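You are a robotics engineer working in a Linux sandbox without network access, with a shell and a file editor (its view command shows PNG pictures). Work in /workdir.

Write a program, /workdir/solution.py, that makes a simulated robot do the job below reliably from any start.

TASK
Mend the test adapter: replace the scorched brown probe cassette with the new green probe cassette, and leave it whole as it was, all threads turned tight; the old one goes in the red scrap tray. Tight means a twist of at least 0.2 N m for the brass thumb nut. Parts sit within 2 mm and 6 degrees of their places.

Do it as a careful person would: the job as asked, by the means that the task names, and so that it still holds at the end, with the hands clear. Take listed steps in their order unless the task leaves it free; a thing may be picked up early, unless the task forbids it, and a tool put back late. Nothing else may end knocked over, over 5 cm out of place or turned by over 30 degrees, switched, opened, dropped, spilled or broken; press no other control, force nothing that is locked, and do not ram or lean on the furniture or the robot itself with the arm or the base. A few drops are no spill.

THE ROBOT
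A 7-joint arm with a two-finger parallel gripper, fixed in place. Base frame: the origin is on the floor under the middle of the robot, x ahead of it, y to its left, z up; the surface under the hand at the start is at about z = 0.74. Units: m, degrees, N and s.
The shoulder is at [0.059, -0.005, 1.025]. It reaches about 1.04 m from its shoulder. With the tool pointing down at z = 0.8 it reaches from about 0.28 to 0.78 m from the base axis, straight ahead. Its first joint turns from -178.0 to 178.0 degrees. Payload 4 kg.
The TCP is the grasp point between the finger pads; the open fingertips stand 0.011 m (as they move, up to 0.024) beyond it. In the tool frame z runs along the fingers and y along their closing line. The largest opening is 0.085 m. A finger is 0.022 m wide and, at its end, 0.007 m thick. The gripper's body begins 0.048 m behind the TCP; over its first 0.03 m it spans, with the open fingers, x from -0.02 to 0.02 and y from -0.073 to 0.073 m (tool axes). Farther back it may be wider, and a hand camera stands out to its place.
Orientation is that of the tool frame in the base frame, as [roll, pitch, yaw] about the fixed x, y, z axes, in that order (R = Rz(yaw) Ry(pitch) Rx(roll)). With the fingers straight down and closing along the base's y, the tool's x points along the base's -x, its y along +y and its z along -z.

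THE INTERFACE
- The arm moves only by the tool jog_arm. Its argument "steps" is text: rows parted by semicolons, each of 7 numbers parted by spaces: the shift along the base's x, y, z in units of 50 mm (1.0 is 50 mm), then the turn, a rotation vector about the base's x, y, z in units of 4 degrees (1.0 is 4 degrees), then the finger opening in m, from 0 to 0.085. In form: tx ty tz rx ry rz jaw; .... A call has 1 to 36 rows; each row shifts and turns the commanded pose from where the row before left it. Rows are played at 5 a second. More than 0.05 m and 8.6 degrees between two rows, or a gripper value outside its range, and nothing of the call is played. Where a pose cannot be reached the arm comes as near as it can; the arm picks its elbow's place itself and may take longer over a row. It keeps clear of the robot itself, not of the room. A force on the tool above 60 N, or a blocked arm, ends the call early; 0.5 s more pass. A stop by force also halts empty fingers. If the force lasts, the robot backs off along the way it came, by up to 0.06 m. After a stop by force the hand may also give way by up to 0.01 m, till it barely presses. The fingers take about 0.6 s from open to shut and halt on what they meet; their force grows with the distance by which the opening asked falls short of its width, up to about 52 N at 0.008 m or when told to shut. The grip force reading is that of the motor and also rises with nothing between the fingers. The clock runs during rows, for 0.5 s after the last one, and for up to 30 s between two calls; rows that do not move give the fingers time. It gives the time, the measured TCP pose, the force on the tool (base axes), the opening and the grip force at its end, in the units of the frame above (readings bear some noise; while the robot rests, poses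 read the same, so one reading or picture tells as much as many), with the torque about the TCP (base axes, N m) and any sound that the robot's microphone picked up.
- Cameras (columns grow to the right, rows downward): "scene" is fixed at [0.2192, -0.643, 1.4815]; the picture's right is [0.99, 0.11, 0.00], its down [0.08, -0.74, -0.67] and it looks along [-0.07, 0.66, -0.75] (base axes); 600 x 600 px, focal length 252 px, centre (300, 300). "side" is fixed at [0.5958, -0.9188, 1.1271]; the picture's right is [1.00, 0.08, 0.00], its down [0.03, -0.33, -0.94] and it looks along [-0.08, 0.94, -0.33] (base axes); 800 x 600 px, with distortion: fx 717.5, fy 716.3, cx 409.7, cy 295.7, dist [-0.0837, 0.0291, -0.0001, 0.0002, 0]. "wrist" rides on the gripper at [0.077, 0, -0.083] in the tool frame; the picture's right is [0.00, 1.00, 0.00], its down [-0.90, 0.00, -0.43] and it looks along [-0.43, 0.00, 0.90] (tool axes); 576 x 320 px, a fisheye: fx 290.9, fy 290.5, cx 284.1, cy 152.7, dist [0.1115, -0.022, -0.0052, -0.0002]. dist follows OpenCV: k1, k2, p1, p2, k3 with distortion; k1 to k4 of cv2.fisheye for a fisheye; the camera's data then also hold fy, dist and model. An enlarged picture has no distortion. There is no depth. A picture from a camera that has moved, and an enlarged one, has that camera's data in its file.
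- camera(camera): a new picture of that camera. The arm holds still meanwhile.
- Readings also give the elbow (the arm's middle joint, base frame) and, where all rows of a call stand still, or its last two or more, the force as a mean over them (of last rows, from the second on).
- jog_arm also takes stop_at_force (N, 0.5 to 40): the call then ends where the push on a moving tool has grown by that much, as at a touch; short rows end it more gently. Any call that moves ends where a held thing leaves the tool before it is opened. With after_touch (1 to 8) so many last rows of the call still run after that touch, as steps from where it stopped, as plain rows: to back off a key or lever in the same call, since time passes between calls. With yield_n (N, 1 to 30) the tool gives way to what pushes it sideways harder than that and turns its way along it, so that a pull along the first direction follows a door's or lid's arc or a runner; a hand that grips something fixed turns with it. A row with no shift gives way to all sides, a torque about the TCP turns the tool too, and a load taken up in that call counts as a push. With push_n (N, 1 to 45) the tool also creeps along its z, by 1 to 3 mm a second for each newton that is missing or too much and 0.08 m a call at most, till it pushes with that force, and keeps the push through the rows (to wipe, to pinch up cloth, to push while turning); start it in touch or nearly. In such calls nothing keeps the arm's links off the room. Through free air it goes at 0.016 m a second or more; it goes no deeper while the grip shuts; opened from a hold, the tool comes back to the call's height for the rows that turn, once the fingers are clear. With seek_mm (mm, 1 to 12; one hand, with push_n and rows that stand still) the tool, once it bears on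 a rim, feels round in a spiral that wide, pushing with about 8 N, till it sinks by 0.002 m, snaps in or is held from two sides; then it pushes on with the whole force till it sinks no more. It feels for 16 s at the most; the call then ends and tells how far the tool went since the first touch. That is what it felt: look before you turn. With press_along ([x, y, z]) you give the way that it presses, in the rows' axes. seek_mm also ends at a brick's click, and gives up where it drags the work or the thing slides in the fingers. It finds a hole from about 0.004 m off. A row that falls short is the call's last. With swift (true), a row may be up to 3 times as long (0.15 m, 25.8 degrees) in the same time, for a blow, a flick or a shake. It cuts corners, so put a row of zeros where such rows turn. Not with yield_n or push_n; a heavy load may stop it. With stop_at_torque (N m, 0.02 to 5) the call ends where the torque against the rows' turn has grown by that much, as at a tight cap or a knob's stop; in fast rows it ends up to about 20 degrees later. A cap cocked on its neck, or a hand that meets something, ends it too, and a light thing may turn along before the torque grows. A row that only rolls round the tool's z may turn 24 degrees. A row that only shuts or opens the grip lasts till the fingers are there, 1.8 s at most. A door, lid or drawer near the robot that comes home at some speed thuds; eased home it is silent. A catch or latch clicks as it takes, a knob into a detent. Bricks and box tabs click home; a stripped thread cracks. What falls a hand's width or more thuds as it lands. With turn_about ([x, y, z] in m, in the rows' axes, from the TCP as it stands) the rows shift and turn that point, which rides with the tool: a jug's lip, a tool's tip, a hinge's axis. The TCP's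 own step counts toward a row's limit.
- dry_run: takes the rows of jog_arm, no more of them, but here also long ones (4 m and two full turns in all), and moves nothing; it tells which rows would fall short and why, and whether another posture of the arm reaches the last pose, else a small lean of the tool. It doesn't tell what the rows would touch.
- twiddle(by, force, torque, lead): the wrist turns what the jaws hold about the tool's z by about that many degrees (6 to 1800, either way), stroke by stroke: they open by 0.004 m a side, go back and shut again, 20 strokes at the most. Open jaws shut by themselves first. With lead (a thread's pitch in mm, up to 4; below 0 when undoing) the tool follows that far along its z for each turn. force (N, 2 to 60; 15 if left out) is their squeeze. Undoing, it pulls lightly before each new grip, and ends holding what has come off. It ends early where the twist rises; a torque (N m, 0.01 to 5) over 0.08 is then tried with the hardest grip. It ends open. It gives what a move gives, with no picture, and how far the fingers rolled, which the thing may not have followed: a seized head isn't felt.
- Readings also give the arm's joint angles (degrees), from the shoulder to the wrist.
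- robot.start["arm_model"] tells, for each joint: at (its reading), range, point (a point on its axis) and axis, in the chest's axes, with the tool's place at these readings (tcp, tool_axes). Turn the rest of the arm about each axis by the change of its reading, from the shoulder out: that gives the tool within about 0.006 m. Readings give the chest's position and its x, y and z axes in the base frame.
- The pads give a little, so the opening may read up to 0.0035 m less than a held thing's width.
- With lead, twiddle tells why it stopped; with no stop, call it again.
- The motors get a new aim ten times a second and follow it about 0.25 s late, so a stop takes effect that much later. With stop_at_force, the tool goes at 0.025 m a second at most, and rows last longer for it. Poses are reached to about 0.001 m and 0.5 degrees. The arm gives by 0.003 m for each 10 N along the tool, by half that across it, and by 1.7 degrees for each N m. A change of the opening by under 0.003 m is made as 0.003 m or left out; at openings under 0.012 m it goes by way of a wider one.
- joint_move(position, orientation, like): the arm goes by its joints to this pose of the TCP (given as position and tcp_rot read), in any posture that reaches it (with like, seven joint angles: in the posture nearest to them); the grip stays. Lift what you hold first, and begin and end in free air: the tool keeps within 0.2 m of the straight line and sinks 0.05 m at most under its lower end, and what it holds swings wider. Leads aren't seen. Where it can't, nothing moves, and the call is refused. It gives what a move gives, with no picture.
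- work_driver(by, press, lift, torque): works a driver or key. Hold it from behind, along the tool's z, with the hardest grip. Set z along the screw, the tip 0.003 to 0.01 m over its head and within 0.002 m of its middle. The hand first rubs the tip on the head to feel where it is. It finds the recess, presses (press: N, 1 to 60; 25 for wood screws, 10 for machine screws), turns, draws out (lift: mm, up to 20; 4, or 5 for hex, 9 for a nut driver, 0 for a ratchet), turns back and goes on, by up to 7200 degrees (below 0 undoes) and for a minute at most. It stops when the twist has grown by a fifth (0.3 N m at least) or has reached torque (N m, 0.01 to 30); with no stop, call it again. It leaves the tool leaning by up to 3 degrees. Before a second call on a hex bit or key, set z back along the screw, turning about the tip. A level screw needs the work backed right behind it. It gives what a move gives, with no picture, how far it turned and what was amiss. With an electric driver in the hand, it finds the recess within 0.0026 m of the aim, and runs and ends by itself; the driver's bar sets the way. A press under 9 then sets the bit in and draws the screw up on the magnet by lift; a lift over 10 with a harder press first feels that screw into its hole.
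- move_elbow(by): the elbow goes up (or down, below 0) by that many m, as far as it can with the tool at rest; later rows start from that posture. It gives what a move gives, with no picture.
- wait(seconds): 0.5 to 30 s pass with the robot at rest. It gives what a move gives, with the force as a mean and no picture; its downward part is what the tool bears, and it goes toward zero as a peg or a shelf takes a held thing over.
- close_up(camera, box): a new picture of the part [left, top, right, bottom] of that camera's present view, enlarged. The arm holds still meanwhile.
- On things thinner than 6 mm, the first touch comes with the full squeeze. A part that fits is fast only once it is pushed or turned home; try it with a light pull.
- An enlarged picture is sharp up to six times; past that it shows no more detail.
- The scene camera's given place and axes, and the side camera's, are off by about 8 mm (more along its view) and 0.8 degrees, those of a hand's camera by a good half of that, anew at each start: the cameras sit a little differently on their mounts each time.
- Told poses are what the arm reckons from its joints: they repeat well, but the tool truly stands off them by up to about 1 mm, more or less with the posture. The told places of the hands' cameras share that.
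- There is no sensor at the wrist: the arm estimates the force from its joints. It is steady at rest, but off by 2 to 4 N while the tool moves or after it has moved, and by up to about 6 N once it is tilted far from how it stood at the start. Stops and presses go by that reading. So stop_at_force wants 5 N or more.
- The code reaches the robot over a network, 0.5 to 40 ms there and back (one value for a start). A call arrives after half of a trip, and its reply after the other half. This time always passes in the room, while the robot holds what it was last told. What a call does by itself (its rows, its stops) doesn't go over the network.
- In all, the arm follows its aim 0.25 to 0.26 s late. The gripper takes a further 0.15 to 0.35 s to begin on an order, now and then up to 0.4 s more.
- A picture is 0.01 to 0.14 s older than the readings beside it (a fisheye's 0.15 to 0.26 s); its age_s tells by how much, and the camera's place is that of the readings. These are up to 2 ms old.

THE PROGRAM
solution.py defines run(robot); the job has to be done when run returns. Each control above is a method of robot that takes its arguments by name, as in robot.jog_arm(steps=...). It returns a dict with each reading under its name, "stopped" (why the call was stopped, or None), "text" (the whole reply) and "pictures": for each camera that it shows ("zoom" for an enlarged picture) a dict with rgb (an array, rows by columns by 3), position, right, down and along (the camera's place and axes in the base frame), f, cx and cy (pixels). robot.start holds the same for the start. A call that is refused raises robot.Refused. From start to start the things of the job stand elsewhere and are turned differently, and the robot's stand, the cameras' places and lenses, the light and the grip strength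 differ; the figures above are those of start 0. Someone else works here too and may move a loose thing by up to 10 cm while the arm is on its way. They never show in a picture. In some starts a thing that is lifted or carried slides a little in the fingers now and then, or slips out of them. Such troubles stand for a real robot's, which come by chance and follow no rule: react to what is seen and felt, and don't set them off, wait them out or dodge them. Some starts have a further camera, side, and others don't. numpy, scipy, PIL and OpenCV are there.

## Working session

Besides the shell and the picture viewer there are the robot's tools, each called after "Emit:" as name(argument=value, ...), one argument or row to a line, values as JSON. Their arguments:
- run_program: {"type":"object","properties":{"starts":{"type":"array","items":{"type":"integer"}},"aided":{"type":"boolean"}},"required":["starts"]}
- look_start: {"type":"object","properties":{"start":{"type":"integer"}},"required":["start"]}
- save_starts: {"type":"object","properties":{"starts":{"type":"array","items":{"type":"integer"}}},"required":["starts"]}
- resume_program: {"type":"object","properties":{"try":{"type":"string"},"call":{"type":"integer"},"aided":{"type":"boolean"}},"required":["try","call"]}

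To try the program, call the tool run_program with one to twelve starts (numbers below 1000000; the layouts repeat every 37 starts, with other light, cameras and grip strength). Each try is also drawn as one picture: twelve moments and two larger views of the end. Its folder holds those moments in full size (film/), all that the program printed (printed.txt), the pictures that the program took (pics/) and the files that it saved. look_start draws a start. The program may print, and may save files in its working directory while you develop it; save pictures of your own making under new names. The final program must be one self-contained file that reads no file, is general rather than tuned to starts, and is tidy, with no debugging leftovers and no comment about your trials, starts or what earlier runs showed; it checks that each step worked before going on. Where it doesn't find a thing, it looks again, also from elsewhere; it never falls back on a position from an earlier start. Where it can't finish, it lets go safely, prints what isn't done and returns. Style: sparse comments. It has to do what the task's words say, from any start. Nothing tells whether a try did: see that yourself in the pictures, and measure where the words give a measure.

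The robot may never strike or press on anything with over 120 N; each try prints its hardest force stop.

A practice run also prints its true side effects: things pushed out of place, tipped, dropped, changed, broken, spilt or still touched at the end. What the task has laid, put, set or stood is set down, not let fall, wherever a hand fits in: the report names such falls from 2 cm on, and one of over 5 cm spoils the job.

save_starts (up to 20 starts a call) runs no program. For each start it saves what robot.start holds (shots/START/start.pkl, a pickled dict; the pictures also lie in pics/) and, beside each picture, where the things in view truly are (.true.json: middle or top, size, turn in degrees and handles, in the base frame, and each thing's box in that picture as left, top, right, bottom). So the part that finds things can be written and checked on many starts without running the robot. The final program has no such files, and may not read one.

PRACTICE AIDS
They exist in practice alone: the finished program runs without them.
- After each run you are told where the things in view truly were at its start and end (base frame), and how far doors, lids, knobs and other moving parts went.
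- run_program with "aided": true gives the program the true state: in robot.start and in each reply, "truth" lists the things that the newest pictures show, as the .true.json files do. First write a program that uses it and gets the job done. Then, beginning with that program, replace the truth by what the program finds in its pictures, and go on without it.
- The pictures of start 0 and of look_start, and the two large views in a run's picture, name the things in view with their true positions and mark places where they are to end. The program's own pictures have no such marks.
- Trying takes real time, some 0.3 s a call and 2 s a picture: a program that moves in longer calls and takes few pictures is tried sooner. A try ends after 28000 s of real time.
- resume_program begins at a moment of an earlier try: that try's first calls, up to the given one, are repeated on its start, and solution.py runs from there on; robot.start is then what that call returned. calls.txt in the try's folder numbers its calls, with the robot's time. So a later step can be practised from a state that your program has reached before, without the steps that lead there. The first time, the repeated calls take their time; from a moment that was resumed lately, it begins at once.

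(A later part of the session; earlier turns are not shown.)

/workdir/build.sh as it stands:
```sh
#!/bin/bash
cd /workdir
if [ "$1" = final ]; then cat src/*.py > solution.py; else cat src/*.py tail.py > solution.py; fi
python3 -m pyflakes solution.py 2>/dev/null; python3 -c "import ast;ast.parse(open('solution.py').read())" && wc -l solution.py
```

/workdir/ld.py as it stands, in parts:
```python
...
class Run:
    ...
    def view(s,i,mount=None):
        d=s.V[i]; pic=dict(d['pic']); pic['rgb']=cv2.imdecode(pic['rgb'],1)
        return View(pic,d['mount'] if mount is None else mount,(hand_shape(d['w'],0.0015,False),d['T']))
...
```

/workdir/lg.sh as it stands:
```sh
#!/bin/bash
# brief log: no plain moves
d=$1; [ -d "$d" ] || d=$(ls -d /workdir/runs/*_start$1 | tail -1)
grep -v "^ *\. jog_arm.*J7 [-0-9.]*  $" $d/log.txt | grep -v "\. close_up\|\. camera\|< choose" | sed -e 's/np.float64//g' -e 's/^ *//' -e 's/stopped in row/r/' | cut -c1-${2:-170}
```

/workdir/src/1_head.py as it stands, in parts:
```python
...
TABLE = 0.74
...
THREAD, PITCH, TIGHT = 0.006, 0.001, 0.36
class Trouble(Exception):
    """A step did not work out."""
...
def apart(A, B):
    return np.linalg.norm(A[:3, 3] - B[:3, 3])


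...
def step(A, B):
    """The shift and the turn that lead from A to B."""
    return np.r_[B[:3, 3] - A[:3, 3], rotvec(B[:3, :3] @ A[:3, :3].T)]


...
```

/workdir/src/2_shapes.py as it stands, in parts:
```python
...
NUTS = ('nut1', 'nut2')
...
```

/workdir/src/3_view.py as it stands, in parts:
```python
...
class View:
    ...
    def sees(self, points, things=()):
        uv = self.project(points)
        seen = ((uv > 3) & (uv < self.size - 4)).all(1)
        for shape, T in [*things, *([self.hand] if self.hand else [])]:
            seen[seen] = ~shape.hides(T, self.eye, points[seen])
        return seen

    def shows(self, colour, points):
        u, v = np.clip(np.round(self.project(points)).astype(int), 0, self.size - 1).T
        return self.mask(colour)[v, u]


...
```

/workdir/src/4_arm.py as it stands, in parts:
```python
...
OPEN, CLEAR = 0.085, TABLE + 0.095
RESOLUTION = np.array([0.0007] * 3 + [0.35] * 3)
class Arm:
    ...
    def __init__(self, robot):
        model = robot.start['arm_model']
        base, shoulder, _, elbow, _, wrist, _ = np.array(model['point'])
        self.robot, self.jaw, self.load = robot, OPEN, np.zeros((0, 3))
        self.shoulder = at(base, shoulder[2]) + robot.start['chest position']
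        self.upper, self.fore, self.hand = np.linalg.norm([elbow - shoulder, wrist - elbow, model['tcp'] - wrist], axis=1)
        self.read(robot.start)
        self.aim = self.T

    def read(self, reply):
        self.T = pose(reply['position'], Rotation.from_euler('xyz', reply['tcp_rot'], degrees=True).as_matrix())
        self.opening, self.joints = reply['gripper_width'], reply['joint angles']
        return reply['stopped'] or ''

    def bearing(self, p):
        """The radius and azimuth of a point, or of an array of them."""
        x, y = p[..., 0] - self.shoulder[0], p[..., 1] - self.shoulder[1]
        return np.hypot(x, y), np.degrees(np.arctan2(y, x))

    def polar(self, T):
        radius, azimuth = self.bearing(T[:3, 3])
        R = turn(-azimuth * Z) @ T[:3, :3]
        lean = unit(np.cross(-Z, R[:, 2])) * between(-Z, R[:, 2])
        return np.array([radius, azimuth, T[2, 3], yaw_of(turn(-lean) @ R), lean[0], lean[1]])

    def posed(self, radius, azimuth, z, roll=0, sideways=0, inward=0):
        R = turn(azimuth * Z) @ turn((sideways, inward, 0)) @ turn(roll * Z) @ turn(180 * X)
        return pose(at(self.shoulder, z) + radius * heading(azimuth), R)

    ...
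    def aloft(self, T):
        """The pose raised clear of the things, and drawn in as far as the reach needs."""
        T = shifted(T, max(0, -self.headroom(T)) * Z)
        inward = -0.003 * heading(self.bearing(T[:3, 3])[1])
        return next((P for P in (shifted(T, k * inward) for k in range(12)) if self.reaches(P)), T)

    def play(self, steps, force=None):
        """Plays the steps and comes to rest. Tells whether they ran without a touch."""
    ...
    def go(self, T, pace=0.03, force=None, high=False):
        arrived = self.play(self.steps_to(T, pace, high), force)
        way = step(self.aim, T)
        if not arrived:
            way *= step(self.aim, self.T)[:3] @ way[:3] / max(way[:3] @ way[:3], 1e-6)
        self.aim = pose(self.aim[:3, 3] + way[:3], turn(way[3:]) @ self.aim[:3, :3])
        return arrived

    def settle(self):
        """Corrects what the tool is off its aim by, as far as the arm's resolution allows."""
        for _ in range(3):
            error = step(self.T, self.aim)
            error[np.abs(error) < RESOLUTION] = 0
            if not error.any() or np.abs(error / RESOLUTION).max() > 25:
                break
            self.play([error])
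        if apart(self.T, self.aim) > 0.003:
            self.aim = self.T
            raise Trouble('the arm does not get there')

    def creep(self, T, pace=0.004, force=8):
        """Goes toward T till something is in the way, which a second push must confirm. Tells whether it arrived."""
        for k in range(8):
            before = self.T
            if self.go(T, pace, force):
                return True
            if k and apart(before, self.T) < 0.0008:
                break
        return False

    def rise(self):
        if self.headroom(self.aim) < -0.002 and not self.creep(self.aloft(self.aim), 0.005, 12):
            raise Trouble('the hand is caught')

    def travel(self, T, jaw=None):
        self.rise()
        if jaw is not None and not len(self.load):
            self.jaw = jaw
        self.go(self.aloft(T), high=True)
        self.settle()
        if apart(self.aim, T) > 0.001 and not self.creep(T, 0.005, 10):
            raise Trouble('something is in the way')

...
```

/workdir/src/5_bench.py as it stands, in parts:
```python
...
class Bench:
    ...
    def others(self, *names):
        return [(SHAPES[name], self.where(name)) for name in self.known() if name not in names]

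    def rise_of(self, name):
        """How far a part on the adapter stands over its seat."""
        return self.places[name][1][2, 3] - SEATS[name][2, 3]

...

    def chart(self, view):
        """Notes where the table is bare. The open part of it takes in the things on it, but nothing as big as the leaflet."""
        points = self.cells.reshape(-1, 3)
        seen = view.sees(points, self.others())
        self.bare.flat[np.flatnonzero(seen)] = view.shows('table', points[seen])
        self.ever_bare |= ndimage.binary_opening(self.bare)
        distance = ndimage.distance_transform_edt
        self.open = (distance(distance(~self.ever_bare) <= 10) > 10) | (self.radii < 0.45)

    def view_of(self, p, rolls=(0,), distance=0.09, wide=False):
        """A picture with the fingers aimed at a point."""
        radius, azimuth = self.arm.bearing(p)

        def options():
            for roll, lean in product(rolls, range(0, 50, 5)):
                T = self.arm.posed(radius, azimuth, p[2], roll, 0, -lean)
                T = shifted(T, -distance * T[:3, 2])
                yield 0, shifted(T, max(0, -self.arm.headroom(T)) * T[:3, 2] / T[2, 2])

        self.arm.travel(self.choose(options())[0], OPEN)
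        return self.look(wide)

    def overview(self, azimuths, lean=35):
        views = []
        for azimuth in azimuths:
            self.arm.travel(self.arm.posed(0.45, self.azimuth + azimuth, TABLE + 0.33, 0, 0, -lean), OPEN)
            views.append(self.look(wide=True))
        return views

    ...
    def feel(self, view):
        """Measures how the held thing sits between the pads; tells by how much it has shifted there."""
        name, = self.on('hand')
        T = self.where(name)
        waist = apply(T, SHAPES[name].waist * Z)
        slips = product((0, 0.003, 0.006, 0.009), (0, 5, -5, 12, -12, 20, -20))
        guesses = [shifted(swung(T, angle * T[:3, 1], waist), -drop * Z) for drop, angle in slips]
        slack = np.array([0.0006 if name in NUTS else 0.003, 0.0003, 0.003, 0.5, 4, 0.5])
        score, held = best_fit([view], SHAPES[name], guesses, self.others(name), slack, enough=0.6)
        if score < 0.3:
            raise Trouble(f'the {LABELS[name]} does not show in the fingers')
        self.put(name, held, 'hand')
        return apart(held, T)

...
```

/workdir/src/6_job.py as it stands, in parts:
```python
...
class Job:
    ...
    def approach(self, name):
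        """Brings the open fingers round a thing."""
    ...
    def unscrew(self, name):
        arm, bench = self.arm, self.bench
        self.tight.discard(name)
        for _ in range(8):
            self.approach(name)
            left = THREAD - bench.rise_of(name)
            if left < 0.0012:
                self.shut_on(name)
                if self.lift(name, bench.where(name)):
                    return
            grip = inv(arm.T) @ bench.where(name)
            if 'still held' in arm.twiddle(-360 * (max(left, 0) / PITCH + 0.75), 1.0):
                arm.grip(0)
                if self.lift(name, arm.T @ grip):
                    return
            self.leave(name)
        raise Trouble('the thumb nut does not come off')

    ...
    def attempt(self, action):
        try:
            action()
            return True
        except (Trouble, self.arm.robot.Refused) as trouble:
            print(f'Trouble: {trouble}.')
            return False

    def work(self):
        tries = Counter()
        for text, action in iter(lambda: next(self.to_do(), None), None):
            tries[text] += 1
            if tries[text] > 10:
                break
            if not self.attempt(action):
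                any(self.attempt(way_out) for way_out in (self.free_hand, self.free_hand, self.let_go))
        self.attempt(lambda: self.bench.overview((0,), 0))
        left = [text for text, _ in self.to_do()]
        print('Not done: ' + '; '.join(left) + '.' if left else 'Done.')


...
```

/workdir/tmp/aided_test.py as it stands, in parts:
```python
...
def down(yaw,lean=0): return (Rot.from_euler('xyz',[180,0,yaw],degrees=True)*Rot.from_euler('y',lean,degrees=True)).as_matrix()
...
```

View /workdir/tmp/a.png

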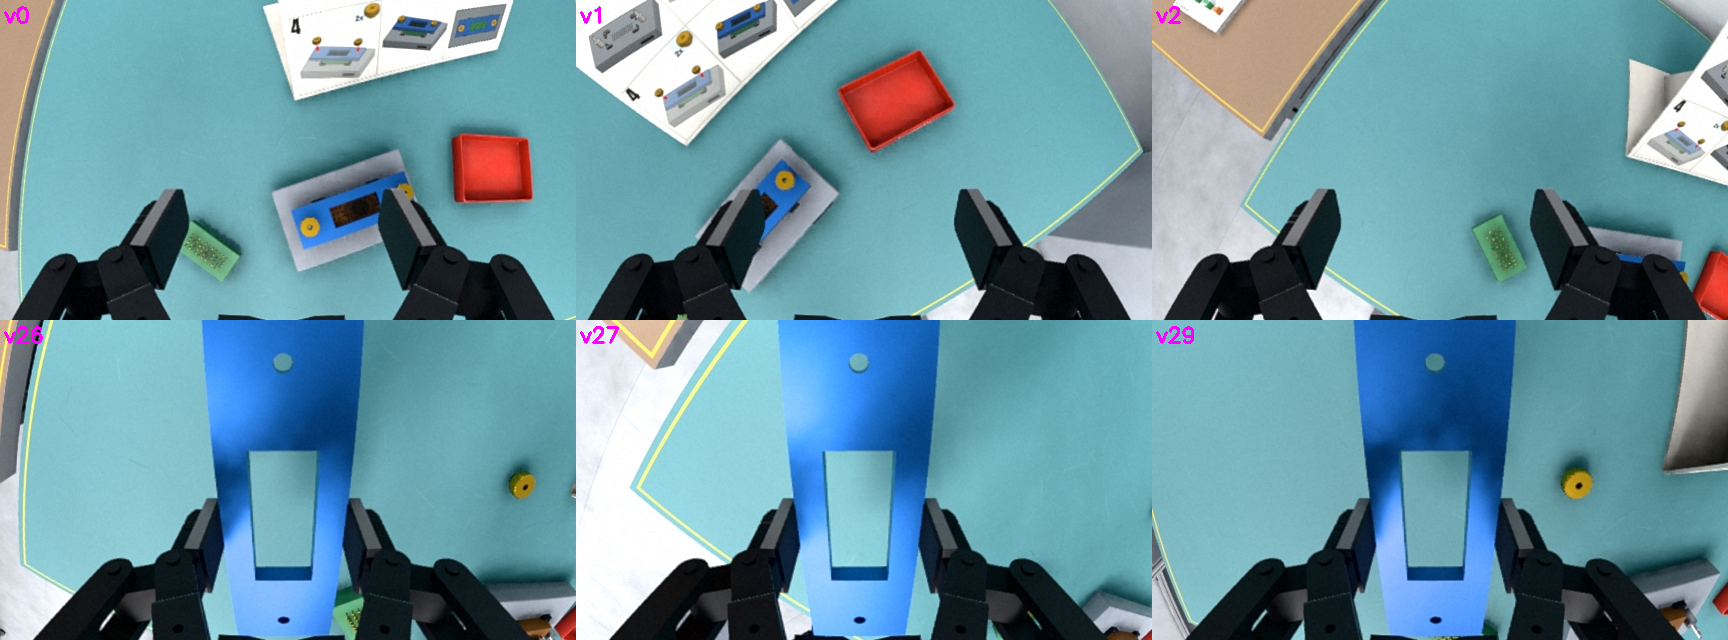

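```bash
cd /workdir && python3 - <<'EOF'
s=open('src/4_arm.py').read()
i=s.index('    def settle(self'); j=s.index('    def creep(self')
s=s[:i]+'''    def settle(self):
        """Corrects what the tool is off its aim by, as far as the arm's resolution allows."""
        corrections = np.zeros(6)
        for _ in range(3):
            error = step(self.T, self.aim)
            error[np.abs(error) < RESOLUTION] = 0
            if not error.any() or np.abs(error / RESOLUTION).max() > 15:
                break
            self.play([error])
            corrections += error
        if apart(self.T, self.aim) > 0.002:
            self.play([-corrections / 4] * 4)
            self.go(self.T)
            raise Trouble('the arm does not get there')

'''+s[j:]
s=s.replace('''        self.rise()
        if jaw is not None and not len(self.load):
            self.jaw = jaw
        self.go(self.aloft(T), high=True)
''','''        """Goes up, round on the near side of the fence, and gently down."""
        self.rise()
        if jaw is not None and not len(self.load):
            self.jaw = jaw
        a, b = self.polar(self.aim), self.polar(self.aloft(T))
        radii, azimuths = self.fence
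        safe = max(0.42, radii[(azimuths - a[1]) * (azimuths - b[1]) <= 0].min(initial=1))
        for end in (a, b) if abs(a[1] - b[1]) > 6 else ():
            if end[0] > safe + 0.005:
                self.go(self.aloft(self.posed(safe, *end[1:])), high=True)
        self.go(self.aloft(T), high=True)
''')
s=s.replace("        self.aim = self.T\n\n    def read(","        self.aim, self.fence = self.T, np.zeros((2, 0))\n\n    def read(")
open('src/4_arm.py','w').write(s)

s=open('src/5_bench.py').read()
i=s.index('    def chart(self'); j=s.index('    def view_of(self')
s=s[:i]+'''    def chart(self, view):
        """Notes where the table is bare. Its open part takes in the things, but nothing as big as the leaflet."""
        points, distance = self.cells.reshape(-1, 3), ndimage.distance_transform_edt
        seen = ndimage.binary_erosion(view.sees(points, self.others()).reshape(self.bare.shape), np.ones((3, 3)))
        self.bare[seen] = view.shows('table', self.cells[seen])
        self.ever_bare |= ndimage.binary_opening(self.bare)
        self.open = (distance(distance(~self.ever_bare) <= 10) > 10) | (self.radii < 0.45)
        self.arm.fence = self.arm.bearing(self.cells[distance(self.open) < 11])

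'''+s[j:]
s=s.replace('''        slack = np.array([0.0006 if name in NUTS else 0.003, 0.0003, 0.003, 0.5, 4, 0.5])
''','''        slack = np.array([0.0005, 0.0005, 0.002, 0.2, 0.5, 0.2] if name in NUTS else [0.003, 0.0005, 0.003, 0.5, 4, 0.5])
''')
open('src/5_bench.py','w').write(s)
s=open('src/6_job.py').read()
s=s.replace('''        for _ in range(8):
            self.approach(name)
            left = THREAD - bench.rise_of(name)
            if left < 0.0012:''','''        for rounds in range(8):
            self.approach(name)
            left = THREAD - bench.rise_of(name)
            if left < 0.0005 + 0.0004 * max(0, rounds - 2):''')
s=s.replace("self.attempt(lambda: self.bench.overview((0,), 0))","self.attempt(partial(self.arm.travel, self.arm.posed(0.42, self.bench.azimuth, TABLE + 0.28), OPEN))")
open('src/6_job.py','w').write(s)
EOF
./build.sh
```

```text
1477 solution.py
```

Emit:
run_program(
  starts=[0],
  aided=true,
)

```text
start 0: the program ran to its end; ended at 1385 s after 396 calls; force stops 0; side effects: none; picture: runs/013_start0/film.png
truly, at the start (base frame, m): grey test adapter middle [0.509, -0.082, 0.778], turned -70.0 degrees; green probe cassette middle [0.44, 0.126, 0.755], turned 58.0 degrees; blue clamping frame middle [0.51, -0.082, 0.799], turned -70.0 degrees; brass thumb nut middle [0.487, -0.02, 0.812], turned -70.0 degrees; brass thumb nut middle [0.533, -0.144, 0.812], turned -70.0 degrees; scorched brown probe cassette middle [0.51, -0.082, 0.789], turned -70.0 degrees; red scrap tray top [0.575, -0.34, 0.744], turned -90.0 degrees
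truly, at the end (base frame, m): grey test adapter middle [0.509, -0.082, 0.778], turned -70.0 degrees; green probe cassette middle [0.51, -0.082, 0.789], turned -70.0 degrees; blue clamping frame middle [0.51, -0.082, 0.799], turned -70.0 degrees; brass thumb nut middle [0.487, -0.02, 0.812], turned 145.0 degrees; brass thumb nut middle [0.533, -0.144, 0.812], turned 107.0 degrees; scorched brown probe cassette middle [0.577, -0.341, 0.759], turned -90.0 degrees; red scrap tray top [0.575, -0.34, 0.744], turned -90.0 degrees; leaflet middle [0.838, -0.167, 0.873], turned -71.0 degrees
Trouble: stopped in row 8: the held thing left the tool; the commanded pose is now the measured one.
Trouble: stopped in row 6: the held thing left the tool; the commanded pose is now the measured one.
Trouble: the nut has shifted in the fingers.
Done.
real 505 s, 86 views
```

```bash
cd /workdir && ./lg.sh 0 150 | sed -n '/> take_off frame/,$p' | grep -v "TOUCH\|^> " | head -150
```

```text
fit [v25] grey n 1 score 0.90 <0.5103 -0.0812 0.7400 y110.2 t0.0> d [-0.5, 0.2, -0.0] (0.1s)
fit [v25] blue n 1 score 0.88 <0.5102 -0.0812 0.7939 y110.2 t0.0> d [-0.0, -0.0, -0.1] (0.1s)
fit [v26] blue n 1 score 0.68 <0.5103 -0.0813 0.7940 y110.2 t0.0> d [0.0, -0.1, 0.1] (0.0s)
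. jog_arm 12 8 t 594.1 [0.5104, -0.0814, 0.8317] [179.9, -0.1, -69.8] F [-1.6, -0.9, -1.1] w 0.0097 J7 -48.7 r 6: the held thing left the tool 
! lift Trouble('r 6: the held thing left the tool; the commanded pose is now the measured one')
! take Trouble('r 6: the held thing left the tool; the commanded pose is now the measured one')
! take_off Trouble('r 6: the held thing left the tool; the commanded pose is now the measured one')
. wait 0.5 t 595.1 [0.5099, -0.0814, 0.8317] [179.9, 0.0, -69.8] F [-0.6, 0.0, -0.8] w 0.0 J7 -48.7  
< sightings frame [v27 v28] [0.5098, -0.0813, 0.76] 0.25 = [<0.5128 -0.0813 0.8000 y108.0 t0.0>] (0.8s)
< sightings frame [v29 v30] [0.5128, -0.0813, 0.805] 0.132 arr = [<0.5128 -0.0813 0.8000 y108.0 t0.0>] (0.4s)
< sightings frame [v29 v30] [0.5128, -0.0813, 0.805] 0.132 [0.74] = [<0.5038 -0.0843 0.7400 y108.0 t0.0>] (0.1s)
fit [v29 v30] blue n 18 score 0.91 <0.5106 -0.0810 0.7934 y110.5 t0.4> d [-2.3, 0.3, -6.6] (0.1s)
< recognise = True (2.9s)
fit [v31] grey n 1 score 0.91 <0.5104 -0.0811 0.7400 y110.5 t0.0> d [0.1, 0.1, -0.0] (0.1s)
fit [v31] blue n 1 score 0.87 <0.5104 -0.0810 0.7939 y110.5 t0.0> d [-0.2, -0.2, 0.5] (0.0s)
fit [v32] blue n 1 score 0.86 <0.5101 -0.0812 0.7939 y110.5 t0.1> d [-0.3, -0.2, -0.0] (0.1s)
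TRUTH frame [([0.511, -0.082, 0.799], -70.0, 0)]
TRUTH frame [([0.51, -0.081, 0.827], -70.0, 1)]
TRUTH frame [([0.51, -0.081, 0.843], -70.0, 1)]
fit [v33] blue n 28 score 0.97 <0.5106 -0.0808 0.8375 y110.2 t0.2> d [0.1, 0.4, 0.4] (0.0s)
< feel v33 = 0.0005575 (0.0s)
< lift = True (2.0s)
< free_spot frame = [0.59, 0.2799, 0.74] (0.2s)
TRUTH frame [([0.591, 0.28, 0.842], 30.0, 1)]
TRUTH frame [([0.591, 0.28, 0.843], 30.0, 1)]
TRUTH frame [([0.591, 0.279, 0.756], 30.0, 1)]
TRUTH frame [([0.592, 0.279, 0.745], 30.0, 0)]
TRUTH frame [([0.591, 0.279, 0.745], 30.0, 0)]
< lower = 7.805e-05 (1.4s)
fit [v35] blue n 1 score 0.97 <0.5926 0.2802 0.7400 y-150.1 t0.0> d [2.6, 0.3, 0.0] (0.1s)
fit [v36] red n 1 score 0.96 <0.5755 -0.3399 0.7400 y90.2 t0.0> d [-4.3, -8.0, 0.0] (0.1s)
fit [v37] grey n 1 score 0.96 <0.5104 -0.0811 0.7400 y110.3 t0.0> d [0.1, -0.0, 0.0] (0.1s)
fit [v37] brown n 1 score 0.99 <0.5104 -0.0811 0.7740 y110.3 t0.0> d [-0.0, -0.1, 0.0] (0.0s)
fit [v38] brown n 1 score 0.87 <0.5104 -0.0812 0.7741 y110.3 t0.0> d [0.0, -0.1, 0.1] (0.0s)
TRUTH old [([0.51, -0.082, 0.79], -70.0, 0)]
TRUTH old [([0.511, -0.082, 0.818], -70.0, 0)]
TRUTH old [([0.511, -0.082, 0.848], -70.0, 0)]
fit [v39] brown n 28 score 1.00 <0.5110 -0.0812 0.8324 y110.3 t0.5> d [0.4, 0.3, -2.9] (0.0s)
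< feel v39 = 0.002936 (0.0s)
< lift = True (2.1s)
TRUTH old [([0.511, -0.082, 0.85], -70.0, 0)]
TRUTH old [([0.562, -0.333, 0.851], -90.0, 0)]
TRUTH old [([0.575, -0.341, 0.851], -90.0, 0)]
fit [v40] red n 1 score 1.00 <0.5763 -0.3402 0.7400 y90.2 t0.0> d [0.8, -0.2, 0.0] (0.0s)
TRUTH old [([0.576, -0.34, 0.85], -90.0, 0)]
TRUTH old [([0.576, -0.341, 0.789], -90.0, 0)]
TRUTH old [([0.576, -0.341, 0.759], -90.0, 0)]
TRUTH old [([0.577, -0.341, 0.759], -90.0, 0)]
< lower = 3.695e-05 (1.6s)
fit [v41] red n 1 score 0.97 <0.5753 -0.3398 0.7400 y90.2 t0.0> d [-1.0, 0.4, 0.0] (0.1s)
fit [v41] brown n 1 score 1.00 <0.5769 -0.3406 0.7440 y90.2 t0.0> d [1.6, -0.8, -0.0] (0.0s)
fit [v42] green n 1 score 0.99 <0.4413 0.1267 0.7400 y57.9 t0.0> d [-0.5, -0.4, 0.0] (0.1s)
fit [v43] green n 1 score 0.95 <0.4417 0.1268 0.7400 y57.8 t0.0> d [0.5, 0.1, 0.0] (0.1s)
TRUTH new [([0.441, 0.126, 0.783], 58.0, 0)]
TRUTH new [([0.441, 0.126, 0.85], 58.0, 0)]
fit [v44] green n 28 score 0.97 <0.4419 0.1268 0.8350 y57.9 t0.2> d [0.0, -0.6, 0.0] (0.0s)
< feel v44 = 0.0006433 (0.0s)
< lift = True (2.4s)
TRUTH new [([0.51, -0.08, 0.842], -70.0, 2)]
fit [v45] grey n 1 score 0.94 <0.5104 -0.0810 0.7400 y110.3 t0.0> d [0.0, 0.0, 0.0] (0.1s)
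TRUTH new [([0.511, -0.081, 0.797], -70.0, 1)]
TRUTH new [([0.51, -0.081, 0.793], -70.0, 1)]
fit [v46] grey n 1 score 0.99 <0.5106 -0.0811 0.7400 y110.2 t0.0> d [0.2, -0.1, -0.0] (0.1s)
fit [v46] green n 28 score 0.65 <0.5101 -0.0822 0.7818 y-69.6 t0.5> d [-0.2, 0.3, -4.2] (0.0s)
< feel v46 = 0.004199 (0.0s)
TRUTH new [([0.51, -0.081, 0.796], -70.0, 1)]
TRUTH new [([0.51, -0.081, 0.797], -70.0, 1)]
TRUTH new [([0.51, -0.081, 0.795], -70.0, 1)]
TRUTH new [([0.51, -0.081, 0.79], -70.0, 1)]
< lower = 0.005324 (1.3s)
TRUTH new [([0.51, -0.081, 0.795], -70.0, 1)]
TRUTH new [([0.51, -0.081, 0.796], -70.0, 1)]
fit [v47] grey n 1 score 0.95 <0.5103 -0.0813 0.7400 y110.2 t0.0> d [-0.3, -0.3, 0.0] (0.1s)
fit [v47] green n 28 score 0.67 <0.5101 -0.0820 0.7838 y-69.6 t0.5> d [-0.1, 0.2, -1.7] (0.0s)
< feel v47 = 0.001744 (0.0s)
TRUTH new [([0.51, -0.081, 0.798], -70.0, 1)]
TRUTH new [([0.51, -0.082, 0.799], -70.0, 1)]
TRUTH new [([0.51, -0.079, 0.799], -70.0, 1)]
TRUTH new [([0.51, -0.081, 0.798], -70.0, 1)]
TRUTH new [([0.51, -0.081, 0.795], -70.0, 0)]
TRUTH new [([0.51, -0.081, 0.789], -70.0, 0)]
TRUTH new [([0.51, -0.081, 0.79], -70.0, 0)]
< lower = 0.003194 (1.6s)
TRUTH new [([0.51, -0.081, 0.798], -70.0, 0)]
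fit [v48] grey n 1 score 0.98 <0.5105 -0.0813 0.7400 y110.2 t0.0> d [0.2, 0.1, -0.0] (0.1s)
fit [v48] green n 28 score 0.99 <0.5109 -0.0807 0.7826 y-69.8 t0.2> d [0.6, 1.2, -3.1] (0.0s)
< feel v48 = 0.003393 (0.0s)
TRUTH new [([0.51, -0.082, 0.802], -70.0, 0)]
TRUTH new [([0.51, -0.082, 0.801], -70.0, 0)]
TRUTH new [([0.51, -0.082, 0.79], -70.0, 0)]
< lower = -2.217e-05 (1.4s)
TRUTH new [([0.51, -0.082, 0.789], -70.0, 0)]
fit [v49] grey n 1 score 0.96 <0.5106 -0.0813 0.7400 y110.2 t0.0> d [0.1, -0.0, 0.0] (0.1s)
fit [v49] green n 1 score 0.98 <0.5106 -0.0814 0.7740 y110.2 t0.0> d [-0.0, -0.1, -0.0] (0.0s)
fit [v50] blue n 1 score 0.98 <0.5926 0.2800 0.7400 y-150.2 t0.0> d [-0.0, -0.2, 0.0] (0.1s)
fit [v51] blue n 1 score 0.96 <0.5923 0.2799 0.7400 y-150.1 t0.0> d [-0.2, -0.0, 0.0] (0.1s)
TRUTH frame [([0.591, 0.28, 0.745], 30.0, 0)]
TRUTH frame [([0.591, 0.279, 0.773], 30.0, 0)]
TRUTH frame [([0.591, 0.279, 0.842], 30.0, 0)]
fit [v52] blue n 28 score 0.97 <0.5923 0.2799 0.8366 y-150.0 t0.3> d [-0.3, 0.3, 0.2] (0.0s)
< feel v52 = 0.0004686 (0.1s)
< lift = True (2.5s)
TRUTH frame [([0.51, -0.08, 0.841], -70.0, 0)]
TRUTH frame [([0.51, -0.08, 0.843], -70.0, 0)]
fit [v53] grey n 1 score 0.95 <0.5106 -0.0815 0.7400 y110.3 t0.0> d [-0.0, -0.3, 0.0] (0.0s)
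TRUTH frame [([0.51, -0.081, 0.824], -70.0, 0)]
fit [v54] grey n 1 score 0.97 <0.5104 -0.0815 0.7400 y110.2 t0.0> d [-0.1, 0.0, 0.0] (0.0s)
fit [v54] blue n 28 score 0.95 <0.5100 -0.0810 0.8188 y110.6 t0.3> d [-0.9, 1.3, -0.5] (0.0s)
< feel v54 = 0.001654 (0.0s)
TRUTH frame [([0.51, -0.082, 0.824], -70.0, 0)]
TRUTH frame [([0.51, -0.082, 0.799], -70.0, 0)]
< lower = -5.186e-05 (1.9s)
fit [v55] grey n 1 score 0.87 <0.5108 -0.0814 0.7400 y110.5 t0.0> d [0.4, 0.1, 0.0] (0.1s)
fit [v55] blue n 1 score 0.87 <0.5109 -0.0814 0.7941 y110.5 t0.0> d [0.0, -0.0, 0.1] (0.0s)
fit [v56] brass n 1 score 0.91 <0.6192 0.0700 0.7400 y-179.7 t0.0> d [-0.2, -0.0, -0.0] (0.0s)
fit [v57] brass n 1 score 0.88 <0.6195 0.0697 0.7400 y-179.7 t0.0> d [0.3, -0.3, -0.0] (0.0s)
TRUTH nut [([0.618, 0.07, 0.748], -166.0, 1), ([0.421, -0.259, 0.748], 135.0, 0)]
TRUTH nut [([0.618, 0.069, 0.776], -166.0, 1), ([0.421, -0.259, 0.748], 135.0, 0)]
TRUTH nut [([0.619, 0.07, 0.844], -166.0, 1), ([0.421, -0.259, 0.748], 135.0, 0)]
fit [v58] brass n 28 score 0.98 <0.6197 0.0705 0.8362 y179.9 t0.2> d [-0.2, 0.2, 0.5] (0.0s)
< feel v58 = 0.0005407 (0.0s)
< lift = True (3.0s)
TRUTH nut [([0.487, -0.02, 0.845], -174.0, 0), ([0.421, -0.259, 0.748], 135.0, 0)]
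fit [v59] grey n 1 score 0.93 <0.5114 -0.0814 0.7400 y110.6 t0.0> d [0.6, 0.0, 0.0] (0.1s)
TRUTH nut [([0.488, -0.019, 0.83], -174.0, 0), ([0.421, -0.259, 0.748], 135.0, 0)]
fit [v60] grey n 1 score 0.68 <0.5155 -0.0899 0.7400 y110.5 t0.0> d [4.1, -8.5, 0.0] (0.1s)
fit [v60] brass n 28 score 1.00 <0.4889 -0.0191 0.8218 y170.7 t0.0> d [-0.2, 0.4, 2.2] (0.0s)
< feel v60 = 0.00229 (0.0s)
! seat Trouble('the nut has shifted in the fingers')
! put_on Trouble('the nut has shifted in the fingers')
. wait 0.5 t 837.9 [0.4892, -0.0197, 0.8466] [180.0, 0.5, -9.3] F [-0.5, -1.5, 0.7] w 0.0241 J7 -5.2  
< free_spot nut1 = [0.58, 0.1099, 0.74] (0.1s)
TRUTH nut [([0.488, -0.02, 0.843], -174.0, 0), ([0.421, -0.259, 0.748], 135.0, 0)]
TRUTH nut [([0.581, 0.109, 0.843], -150.0, 0), ([0.421, -0.259, 0.748], 135.0, 0)]
TRUTH nut [([0.58, 0.109, 0.843], -150.0, 1), ([0.421, -0.259, 0.748], 135.0, 0)]
TRUTH nut [([0.58, 0.109, 0.843], -150.0, 0), ([0.421, -0.259, 0.748], 135.0, 0)]
TRUTH nut [([0.58, 0.109, 0.76], -150.0, 0), ([0.421, -0.259, 0.748], 135.0, 0)]
TRUTH nut [([0.58, 0.109, 0.748], -150.0, 0), ([0.421, -0.259, 0.748], 135.0, 0)]
< lower = 3.261e-06 (1.3s)
fit [v62] brass n 1 score 0.91 <0.5809 0.1098 0.7400 y-164.6 t0.0> d [0.9, -0.1, -0.0] (0.0s)
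fit [v63] brass n 1 score 0.90 <0.5810 0.1099 0.7400 y-164.3 t0.0> d [0.1, 0.2, -0.0] (0.0s)
fit [v64] brass n 1 score 0.91 <0.5811 0.1098 0.7400 y-164.3 t0.0> d [0.1, -0.1, -0.0] (0.0s)
TRUTH nut [([0.58, 0.109, 0.777], -150.0, 0), ([0.421, -0.259, 0.748], 135.0, 0)]
TRUTH nut [([0.58, 0.109, 0.844], -150.0, 0), ([0.421, -0.259, 0.748], 135.0, 0)]
fit [v65] brass n 28 score 0.97 <0.5805 0.1099 0.8361 y-164.6 t0.1> d [-0.0, 0.3, 0.9] (0.0s)
< feel v65 = 0.0009588 (0.0s)
< lift = True (3.2s)
TRUTH nut [([0.491, -0.029, 0.843], -174.0, 0), ([0.421, -0.259, 0.748], 135.0, 0)]
TRUTH nut [([0.491, -0.028, 0.843], -175.0, 0), ([0.421, -0.259, 0.748], 135.0, 0)]
fit [v66] grey n 1 score 0.90 <0.5116 -0.0817 0.7400 y110.5 t0.0> d [-3.9, 8.2, 0.0] (0.1s)
```

```bash
cd /workdir && ls && wc -l src/* && cat build.sh && cat src/1_head.py src/2_shapes.py
```

```text
ba.py
build.sh
colstat.py
dev.py
ld.py
lg.sh
mont.py
pics
runs
shots
showshots.py
solution.py
src
start0
summ.py
t1.py
tail.py
tmp
  119 src/1_head.py
  211 src/2_shapes.py
  257 src/3_view.py
  156 src/4_arm.py
  266 src/5_bench.py
  387 src/6_job.py
 1396 total
#!/bin/bash
cd /workdir
if [ "$1" = final ]; then cat src/*.py > solution.py; else cat src/*.py tail.py > solution.py; fi
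python3 -m pyflakes solution.py 2>/dev/null; python3 -c "import ast;ast.parse(open('solution.py').read())" && wc -l solution.py
"""Replace the probe cassette of the test adapter.

The parts are found by their colours and measured by fitting their shapes to the edges in the wrist camera's
pictures. A pose is a 4 x 4 matrix in the base frame; a thing's origin is the middle of its underside.
"""
from collections import Counter
from functools import cached_property, partial
from itertools import product

import cv2
import numpy as np
from scipy import ndimage
from scipy.spatial.transform import Rotation

TABLE = 0.74
X, Y, Z = np.eye(3)

# Heights over the adapter's foot, and the studs' distance from its middle.
DECK, FRAME_SEAT, NUT_SEAT, STUD_TIP, STUD_X = 0.034, 0.054, 0.064, 0.075, 0.066
THREAD, PITCH, TIGHT = 0.006, 0.001, 0.36


class Trouble(Exception):
    """A step did not work out."""


# ---------------------------------------------------------------- poses

def turn(vector):
    return cv2.Rodrigues(np.radians(np.asarray(vector, float)))[0]


def rotvec(R):
    return Rotation.from_matrix(R).as_rotvec(degrees=True)


def pose(p=(0, 0, 0), R=None):
    T = np.eye(4)
    T[:3, 3] = p
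    if R is not None:
        T[:3, :3] = R
    return T


def apply(T, points):
    return np.asarray(points) @ T[:3, :3].T + T[:3, 3]


def shifted(T, by):
    return pose(T[:3, 3] + by, T[:3, :3])


def at_height(T, z):
    return pose(at(T[:3, 3], z), T[:3, :3])


def nudged(T, d):
    return T @ pose(d[:3], turn(d[3:6]))


def swung(T, vector, about):
    R = turn(vector)
    return pose(about + R @ (T[:3, 3] - about), R @ T[:3, :3])


def inv(T):
    return np.linalg.inv(T)


def unit(v):
    return v / (np.linalg.norm(v, axis=-1, keepdims=True) + 1e-12)


def wrap(angle, period=360):
    return (angle + period / 2) % period - period / 2


def heading(angle):
    return turn(angle * Z) @ X


def between(a, b):
    return np.degrees(np.arccos(np.clip(a @ b, -1, 1)))


def yaw_of(T):
    return np.degrees(np.arctan2(T[1, 0], T[0, 0]))


def tilt_of(T):
    return between(T[:3, 2], Z)


def flat(p, yaw):
    return pose(p, turn(yaw * Z))


def at(p, z):
    return np.array([p[0], p[1], z])


def apart(A, B):
    return np.linalg.norm(A[:3, 3] - B[:3, 3])


def aside(A, B):
    return np.linalg.norm(A[:2, 3] - B[:2, 3])


def step(A, B):
    """The shift and the turn that lead from A to B."""
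    return np.r_[B[:3, 3] - A[:3, 3], rotvec(B[:3, :3] @ A[:3, :3].T)]


def axes(y, z):
    """The rotation with this y axis, and its z axis as near to z as that allows."""
    x = unit(np.cross(y, z))
    return np.c_[x, y, np.cross(x, y)]


# ---------------------------------------------------------------- shapes

class Shape:
    """Solids that hide and obstruct, edges to fit, and spots that show the colour.

    An edge point holds its place, tangent, outward direction, rounding, and whether it shows off the outline too.
    A thing is gripped across its y axis at the height `waist`, with the fingertips `bite` beyond that.
    """

    def __init__(self, colour=None, size=None, waist=0.0, bite=0.0):
        self.colour, self.size, self.waist, self.bite = colour, size, waist, bite
        self.solids, self.edges, self.spots = [], np.zeros((0, 11)), np.zeros((0, 3))

    def edge(self, points, tangents, outward, radius, crease):
        rows = np.zeros((len(points), 11))
        rows[:, :3], rows[:, 3:6], rows[:, 6:9], rows[:, 9:] = points, tangents, outward, (radius, crease)
        self.edges = np.r_[self.edges, rows]

    def line(self, a, b, outward=0, radius=0.0, step=0.002, crease=False):
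        a, b = np.array(a), np.array(b)
        n = max(2, round(np.linalg.norm(b - a) / step))
        self.edge(a + np.outer((np.arange(n) + 0.5) / n, b - a), unit(b - a), outward, radius, crease)

    def ring(self, x, z, radius, n, facing=0):
        out = np.array([heading(360 * i / n) for i in range(n)])
        self.edge((x, 0, z) + radius * out, np.cross(Z, out), unit(out + facing * Z) * abs(facing), 0, False)

    def block(self, lo, hi, fillet=0.0):
        lo, hi = np.minimum(lo, hi), np.maximum(lo, hi)
        self.solids.append((False, (lo + hi) / 2, (hi - lo) / 2, 0.0003 + 0.35 * fillet))

    def outline(self, lo, hi, fillet=0.0, step=0.003):
        middle, half = np.add(lo, hi) / 2, np.subtract(hi, lo) / 2 - fillet
        for (a, b, c), s, t in product(((X, Y, Z), (Y, Z, X), (Z, X, Y)), (-1, 1), (-1, 1)):
            side = s * b + t * c
            self.line(middle + half * (side - a), middle + half * (side + a), unit(side), fillet, step, fillet < 0.002)

    def post(self, x, z0, z1, radius, flanks=True):
        self.solids.append((True, np.array([x, 0, (z0 + z1) / 2]), np.array([radius, radius, (z1 - z0) / 2]), 0.0003))
        for a, b in ((z0, z1), (z1, z0)) if flanks else ():
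            self.line((x, 0, a), (x, 0, b), radius=radius)

    def paint(self, xs, ys, zs):
        self.spots = np.r_[self.spots, list(product(xs, ys, zs))]

    def add(self, other, offset):
        self.solids += [(is_round, middle + offset, half, slack) for is_round, middle, half, slack in other.solids]
        self.edges = np.r_[self.edges, other.edges + np.r_[offset, np.zeros(8)]]

    @cached_property
    def hull(self):
        corners = np.array(list(product((-1, 1), repeat=3)))
        rims = np.array([heading(a) + k * Z for a in range(0, 360, 30) for k in (-1, 1)])
        return np.vstack([middle + half * (rims if is_round else corners) for is_round, middle, half, _ in self.solids]
                         + [self.edges[::2, :3]])

    def lowest(self, T):
        return apply(T, self.hull)[:, 2].min()

    def resting(self, R, p, level):
        """The pose turned by R with its middle over p and its lowest point on the level."""
        T = pose(at(p, 0) - R @ Z * self.size[2] / 2, R)
        return shifted(T, (level - self.lowest(T)) * Z)

    def hides(self, T, eye, points):
        local = inv(T)
        start = apply(local, eye)
        ray = apply(local, points) - start + 1e-12
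        hidden = np.zeros(len(points), bool)
        for is_round, middle, half, slack in self.solids:
            o, h = start - middle, half - slack
            ends = np.array([(-h - o) / ray, (h - o) / ray])
            enter, leave = ends.min(0).max(1), ends.max(0).min(1)
            if is_round:
                a, b = (ray[:, :2] ** 2).sum(1), ray[:, :2] @ o[:2]
                root = np.sqrt(np.maximum(b * b - a * (o[:2] @ o[:2] - h[0] ** 2), 0))
                enter, leave = np.maximum(enter, (-b - root) / a), np.minimum(leave, (-b + root) / a)
            hidden |= (enter < leave) & (enter < 1) & (leave > 0)
        return hidden

    def distance(self, T, points):
        local = apply(inv(T), points)
        nearest = np.full(len(local), np.inf)
        for is_round, middle, half, _ in self.solids:
            out = np.abs(local - middle) - half
            if is_round:
                out = np.c_[np.hypot(*(local - middle).T[:2]) - half[0], out[:, 2]]
            nearest = np.minimum(nearest, np.linalg.norm(np.maximum(out, 0), axis=1) + np.minimum(out.max(1), 0))
        return nearest

    def gap(self, T, other, other_T):
        return min(self.distance(T, apply(other_T, other.hull)).min(),
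                   other.distance(other_T, apply(T, self.hull)).min())


def frame_shape():
    s = Shape('blue', (0.164, 0.054, 0.010), 0.005, 0.003)
    s.outline((-0.082, -0.027, 0), (0.082, 0.027, 0.010))
    s.outline((-0.034, -0.014, 0), (0.034, 0.014, 0.010))
    for k in (-1, 1):
        s.block((-0.082, k * 0.014, 0), (0.082, k * 0.027, 0.010))
        s.block((k * 0.034, -0.027, 0), (k * 0.082, 0.027, 0.010))
        s.ring(k * STUD_X, 0.010, 0.0033, 12)
    s.paint(np.linspace(-0.076, 0.076, 14), (-0.021, 0.021), (0.010,))
    s.paint((-0.045, 0.045), (-0.008, 0, 0.008), (0.010,))
    return s


def cassette_shape(colour):
    s = Shape(colour, (0.090, 0.048, 0.020), 0.012, 0.006)
    s.block((-0.045, -0.024, 0), (0.045, 0.024, 0.020), 0.0013)
    s.outline((-0.045, -0.024, 0), (0.045, 0.024, 0.020), 0.0013, 0.0025)
    s.block((-0.029, -0.011, 0.019), (0.029, 0.011, 0.031))
    s.paint(np.linspace(-0.040, 0.040, 9), (-0.020, 0.020), (0.020,))
    s.paint((-0.040, 0.040), (-0.01, 0, 0.01), (0.020,))
    return s


def nut_shape():
    s = Shape('brass', (0.025, 0.025, 0.016), 0.011, 0.008)
    face, head, collar, bore = 0.0119, 0.0125, 0.0065, 0.0031
    s.post(0, 0.007, 0.015, head)
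    s.post(0, 0.006, 0.016, face, False)
    s.post(0, 0, 0.006, collar)
    for z, radius, n in ((0.016, face, 36), (0.006, face, 36), (0.016, bore, 24), (0, bore, 24), (0, collar, 24)):
        s.ring(0, z, radius, n)
    s.paint((-0.006, 0, 0.006), (-0.006, 0.006), (0.006, 0.016))
    s.paint((-0.005, 0.005), (0,), (0,))
    return s


def adapter_shape():
    s = Shape('grey', (0.200, 0.120, DECK))
    s.block((-0.1, -0.06, 0), (0.1, 0.06, DECK), 0.003)
    s.outline((-0.1, -0.06, 0), (0.1, 0.06, DECK), 0.003, 0.005)
    for i in (-1, 1):
        s.post(i * STUD_X, DECK, FRAME_SEAT, 0.008)
        s.ring(i * STUD_X, FRAME_SEAT, 0.008, 16)
        s.post(i * STUD_X, FRAME_SEAT, STUD_TIP, 0.003, False)
    x0, x1, x2, y0, y1, y2, high, chamfer = 0.0333, 0.0453, 0.0503, 0.0123, 0.0243, 0.0293, DECK + 0.008, 0.002
    for i, j in product((-1, 1), repeat=2):
        m = np.array([i, j, 1])
        for z, inset in ((high - chamfer, 0), (high, chamfer)):
            s.block(m * (x0, y1 + inset, DECK), m * (x2, y2, z))
            s.block(m * (x1 + inset, y0, DECK), m * (x2, y2, z))
        for z, up, inset in ((DECK, -Z, 0), (high, Z, chamfer)):
            s.line(m * (x0, y2, z), m * (x2, y2, z), unit(j * Y + up))
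            s.line(m * (x2, y0, z), m * (x2, y1, z), unit(i * X + up))
            s.line(m * (x0, y1 + inset, z), m * (x0, y2, z), unit(-i * X + up))
            s.line(m * (x1 + inset, y0, z), m * (x2, y0, z), unit(-j * Y + up))
        s.line(m * (x0, y1, DECK), m * (x1 - 0.003, y1, DECK), unit(-j * Y - Z))
        s.line(m * (x1, y0, DECK), m * (x1, y1 - 0.003, DECK), unit(-i * X - Z))
    s.paint(np.linspace(-0.09, 0.09, 10), (-0.052, -0.04, 0.04, 0.052), (DECK,))
    return s


def tray_shape(hx=0.075, hy=0.055, h=0.030, fillet=0.002):
    s = Shape('red', (0.150, 0.110, 0.030))
    s.block((-hx, -hy, 0), (hx, hy, 0.004), fillet)
    for k in (-1, 1):
        s.block((-hx, k * (hy - 0.004), 0), (hx, k * hy, h), fillet)
        s.block((k * (hx - 0.004), -hy, 0), (k * hx, hy, h), fillet)
    s.outline((-hx, -hy, 0), (hx, hy, h), fillet, 0.004)
    s.paint(np.linspace(-0.06, 0.06, 7), np.linspace(-0.04, 0.04, 5), (0.004,))
    return s


def fingertip(opening):
    """How far the fingertips stand beyond the TCP; they swing on links."""
    return 0.0105 + np.sqrt(0.05715 ** 2 - (opening / 2 - 0.0049) ** 2) - 0.043


def hand_shape(opening, margin=0.0, whole=True):
    s, y, tip, m = Shape(), opening / 2, fingertip(opening), margin
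    for k in (-1, 1):
        s.block((-0.011 - m, k * (y - m), tip - 0.040), (0.011 + m, k * (y + 0.007 + m), tip + m))
        s.block((-0.011 - m, k * y, tip - 0.045), (0.011 + m, k * (y + 0.014 + m), tip - 0.012))
        s.block((-0.019 - m, k * (y + 0.001), tip - 0.070), (0.019 + m, k * (y + 0.031 + m), tip - 0.038))
    s.block((-0.020, -y - 0.031, -0.100), (0.020, y + 0.031, -0.050))
    s.block((-0.038, -0.045, -0.200), (0.038, 0.045, -0.065))
    if whole:
        s.block((0.058, -0.02, -0.190), (0.100, 0.02, -0.080))
        s.block((-0.066, -0.02, -0.135), (-0.030, 0.02, -0.088))
        s.post(0, -0.350, -0.150, 0.048, False)
    return s


HAND_HULL = np.r_[hand_shape(0.0).hull, hand_shape(0.085).hull]
NUTS = ('nut1', 'nut2')
SHAPES = {'adapter': adapter_shape(), 'frame': frame_shape(), 'old': cassette_shape('brown'),
          'new': cassette_shape('green'), 'nut1': nut_shape(), 'nut2': nut_shape(), 'tray': tray_shape()}
SEATS = {'old': pose(DECK * Z), 'new': pose(DECK * Z), 'frame': pose(FRAME_SEAT * Z),
         'nut1': pose((STUD_X, 0, NUT_SEAT)), 'nut2': pose((-STUD_X, 0, NUT_SEAT))}
LABELS = {'adapter': 'test adapter', 'frame': 'clamping frame', 'old': 'brown cassette', 'new': 'green cassette',
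          'nut1': 'thumb nut', 'nut2': 'thumb nut', 'tray': 'scrap tray'}

# The ways in which a thing may lie, as turns from upright.
ASKEW = [0 * X, *(k * a for k in (8, -8, 18, -18) for a in (X, Y))]
TUMBLED = [0 * X, 180 * X, *(k * heading(a) for k in (47, 90, 20) for a in range(0, 360, 30))]
TILTS = {'adapter': ASKEW[:1], 'tray': ASKEW[:1], 'frame': ASKEW, 'old': ASKEW, 'new': ASKEW, 'nut1': TUMBLED, 'nut2': TUMBLED}


def assembly_shape(parts):
    """The adapter with these parts in their seats."""
    s = Shape('grey', SHAPES['adapter'].size)
    s.add(SHAPES['adapter'], np.zeros(3))
    s.spots = SHAPES['adapter'].spots
    for name in parts:
        s.add(SHAPES[name], SEATS[name][:3, 3])
    return s
```

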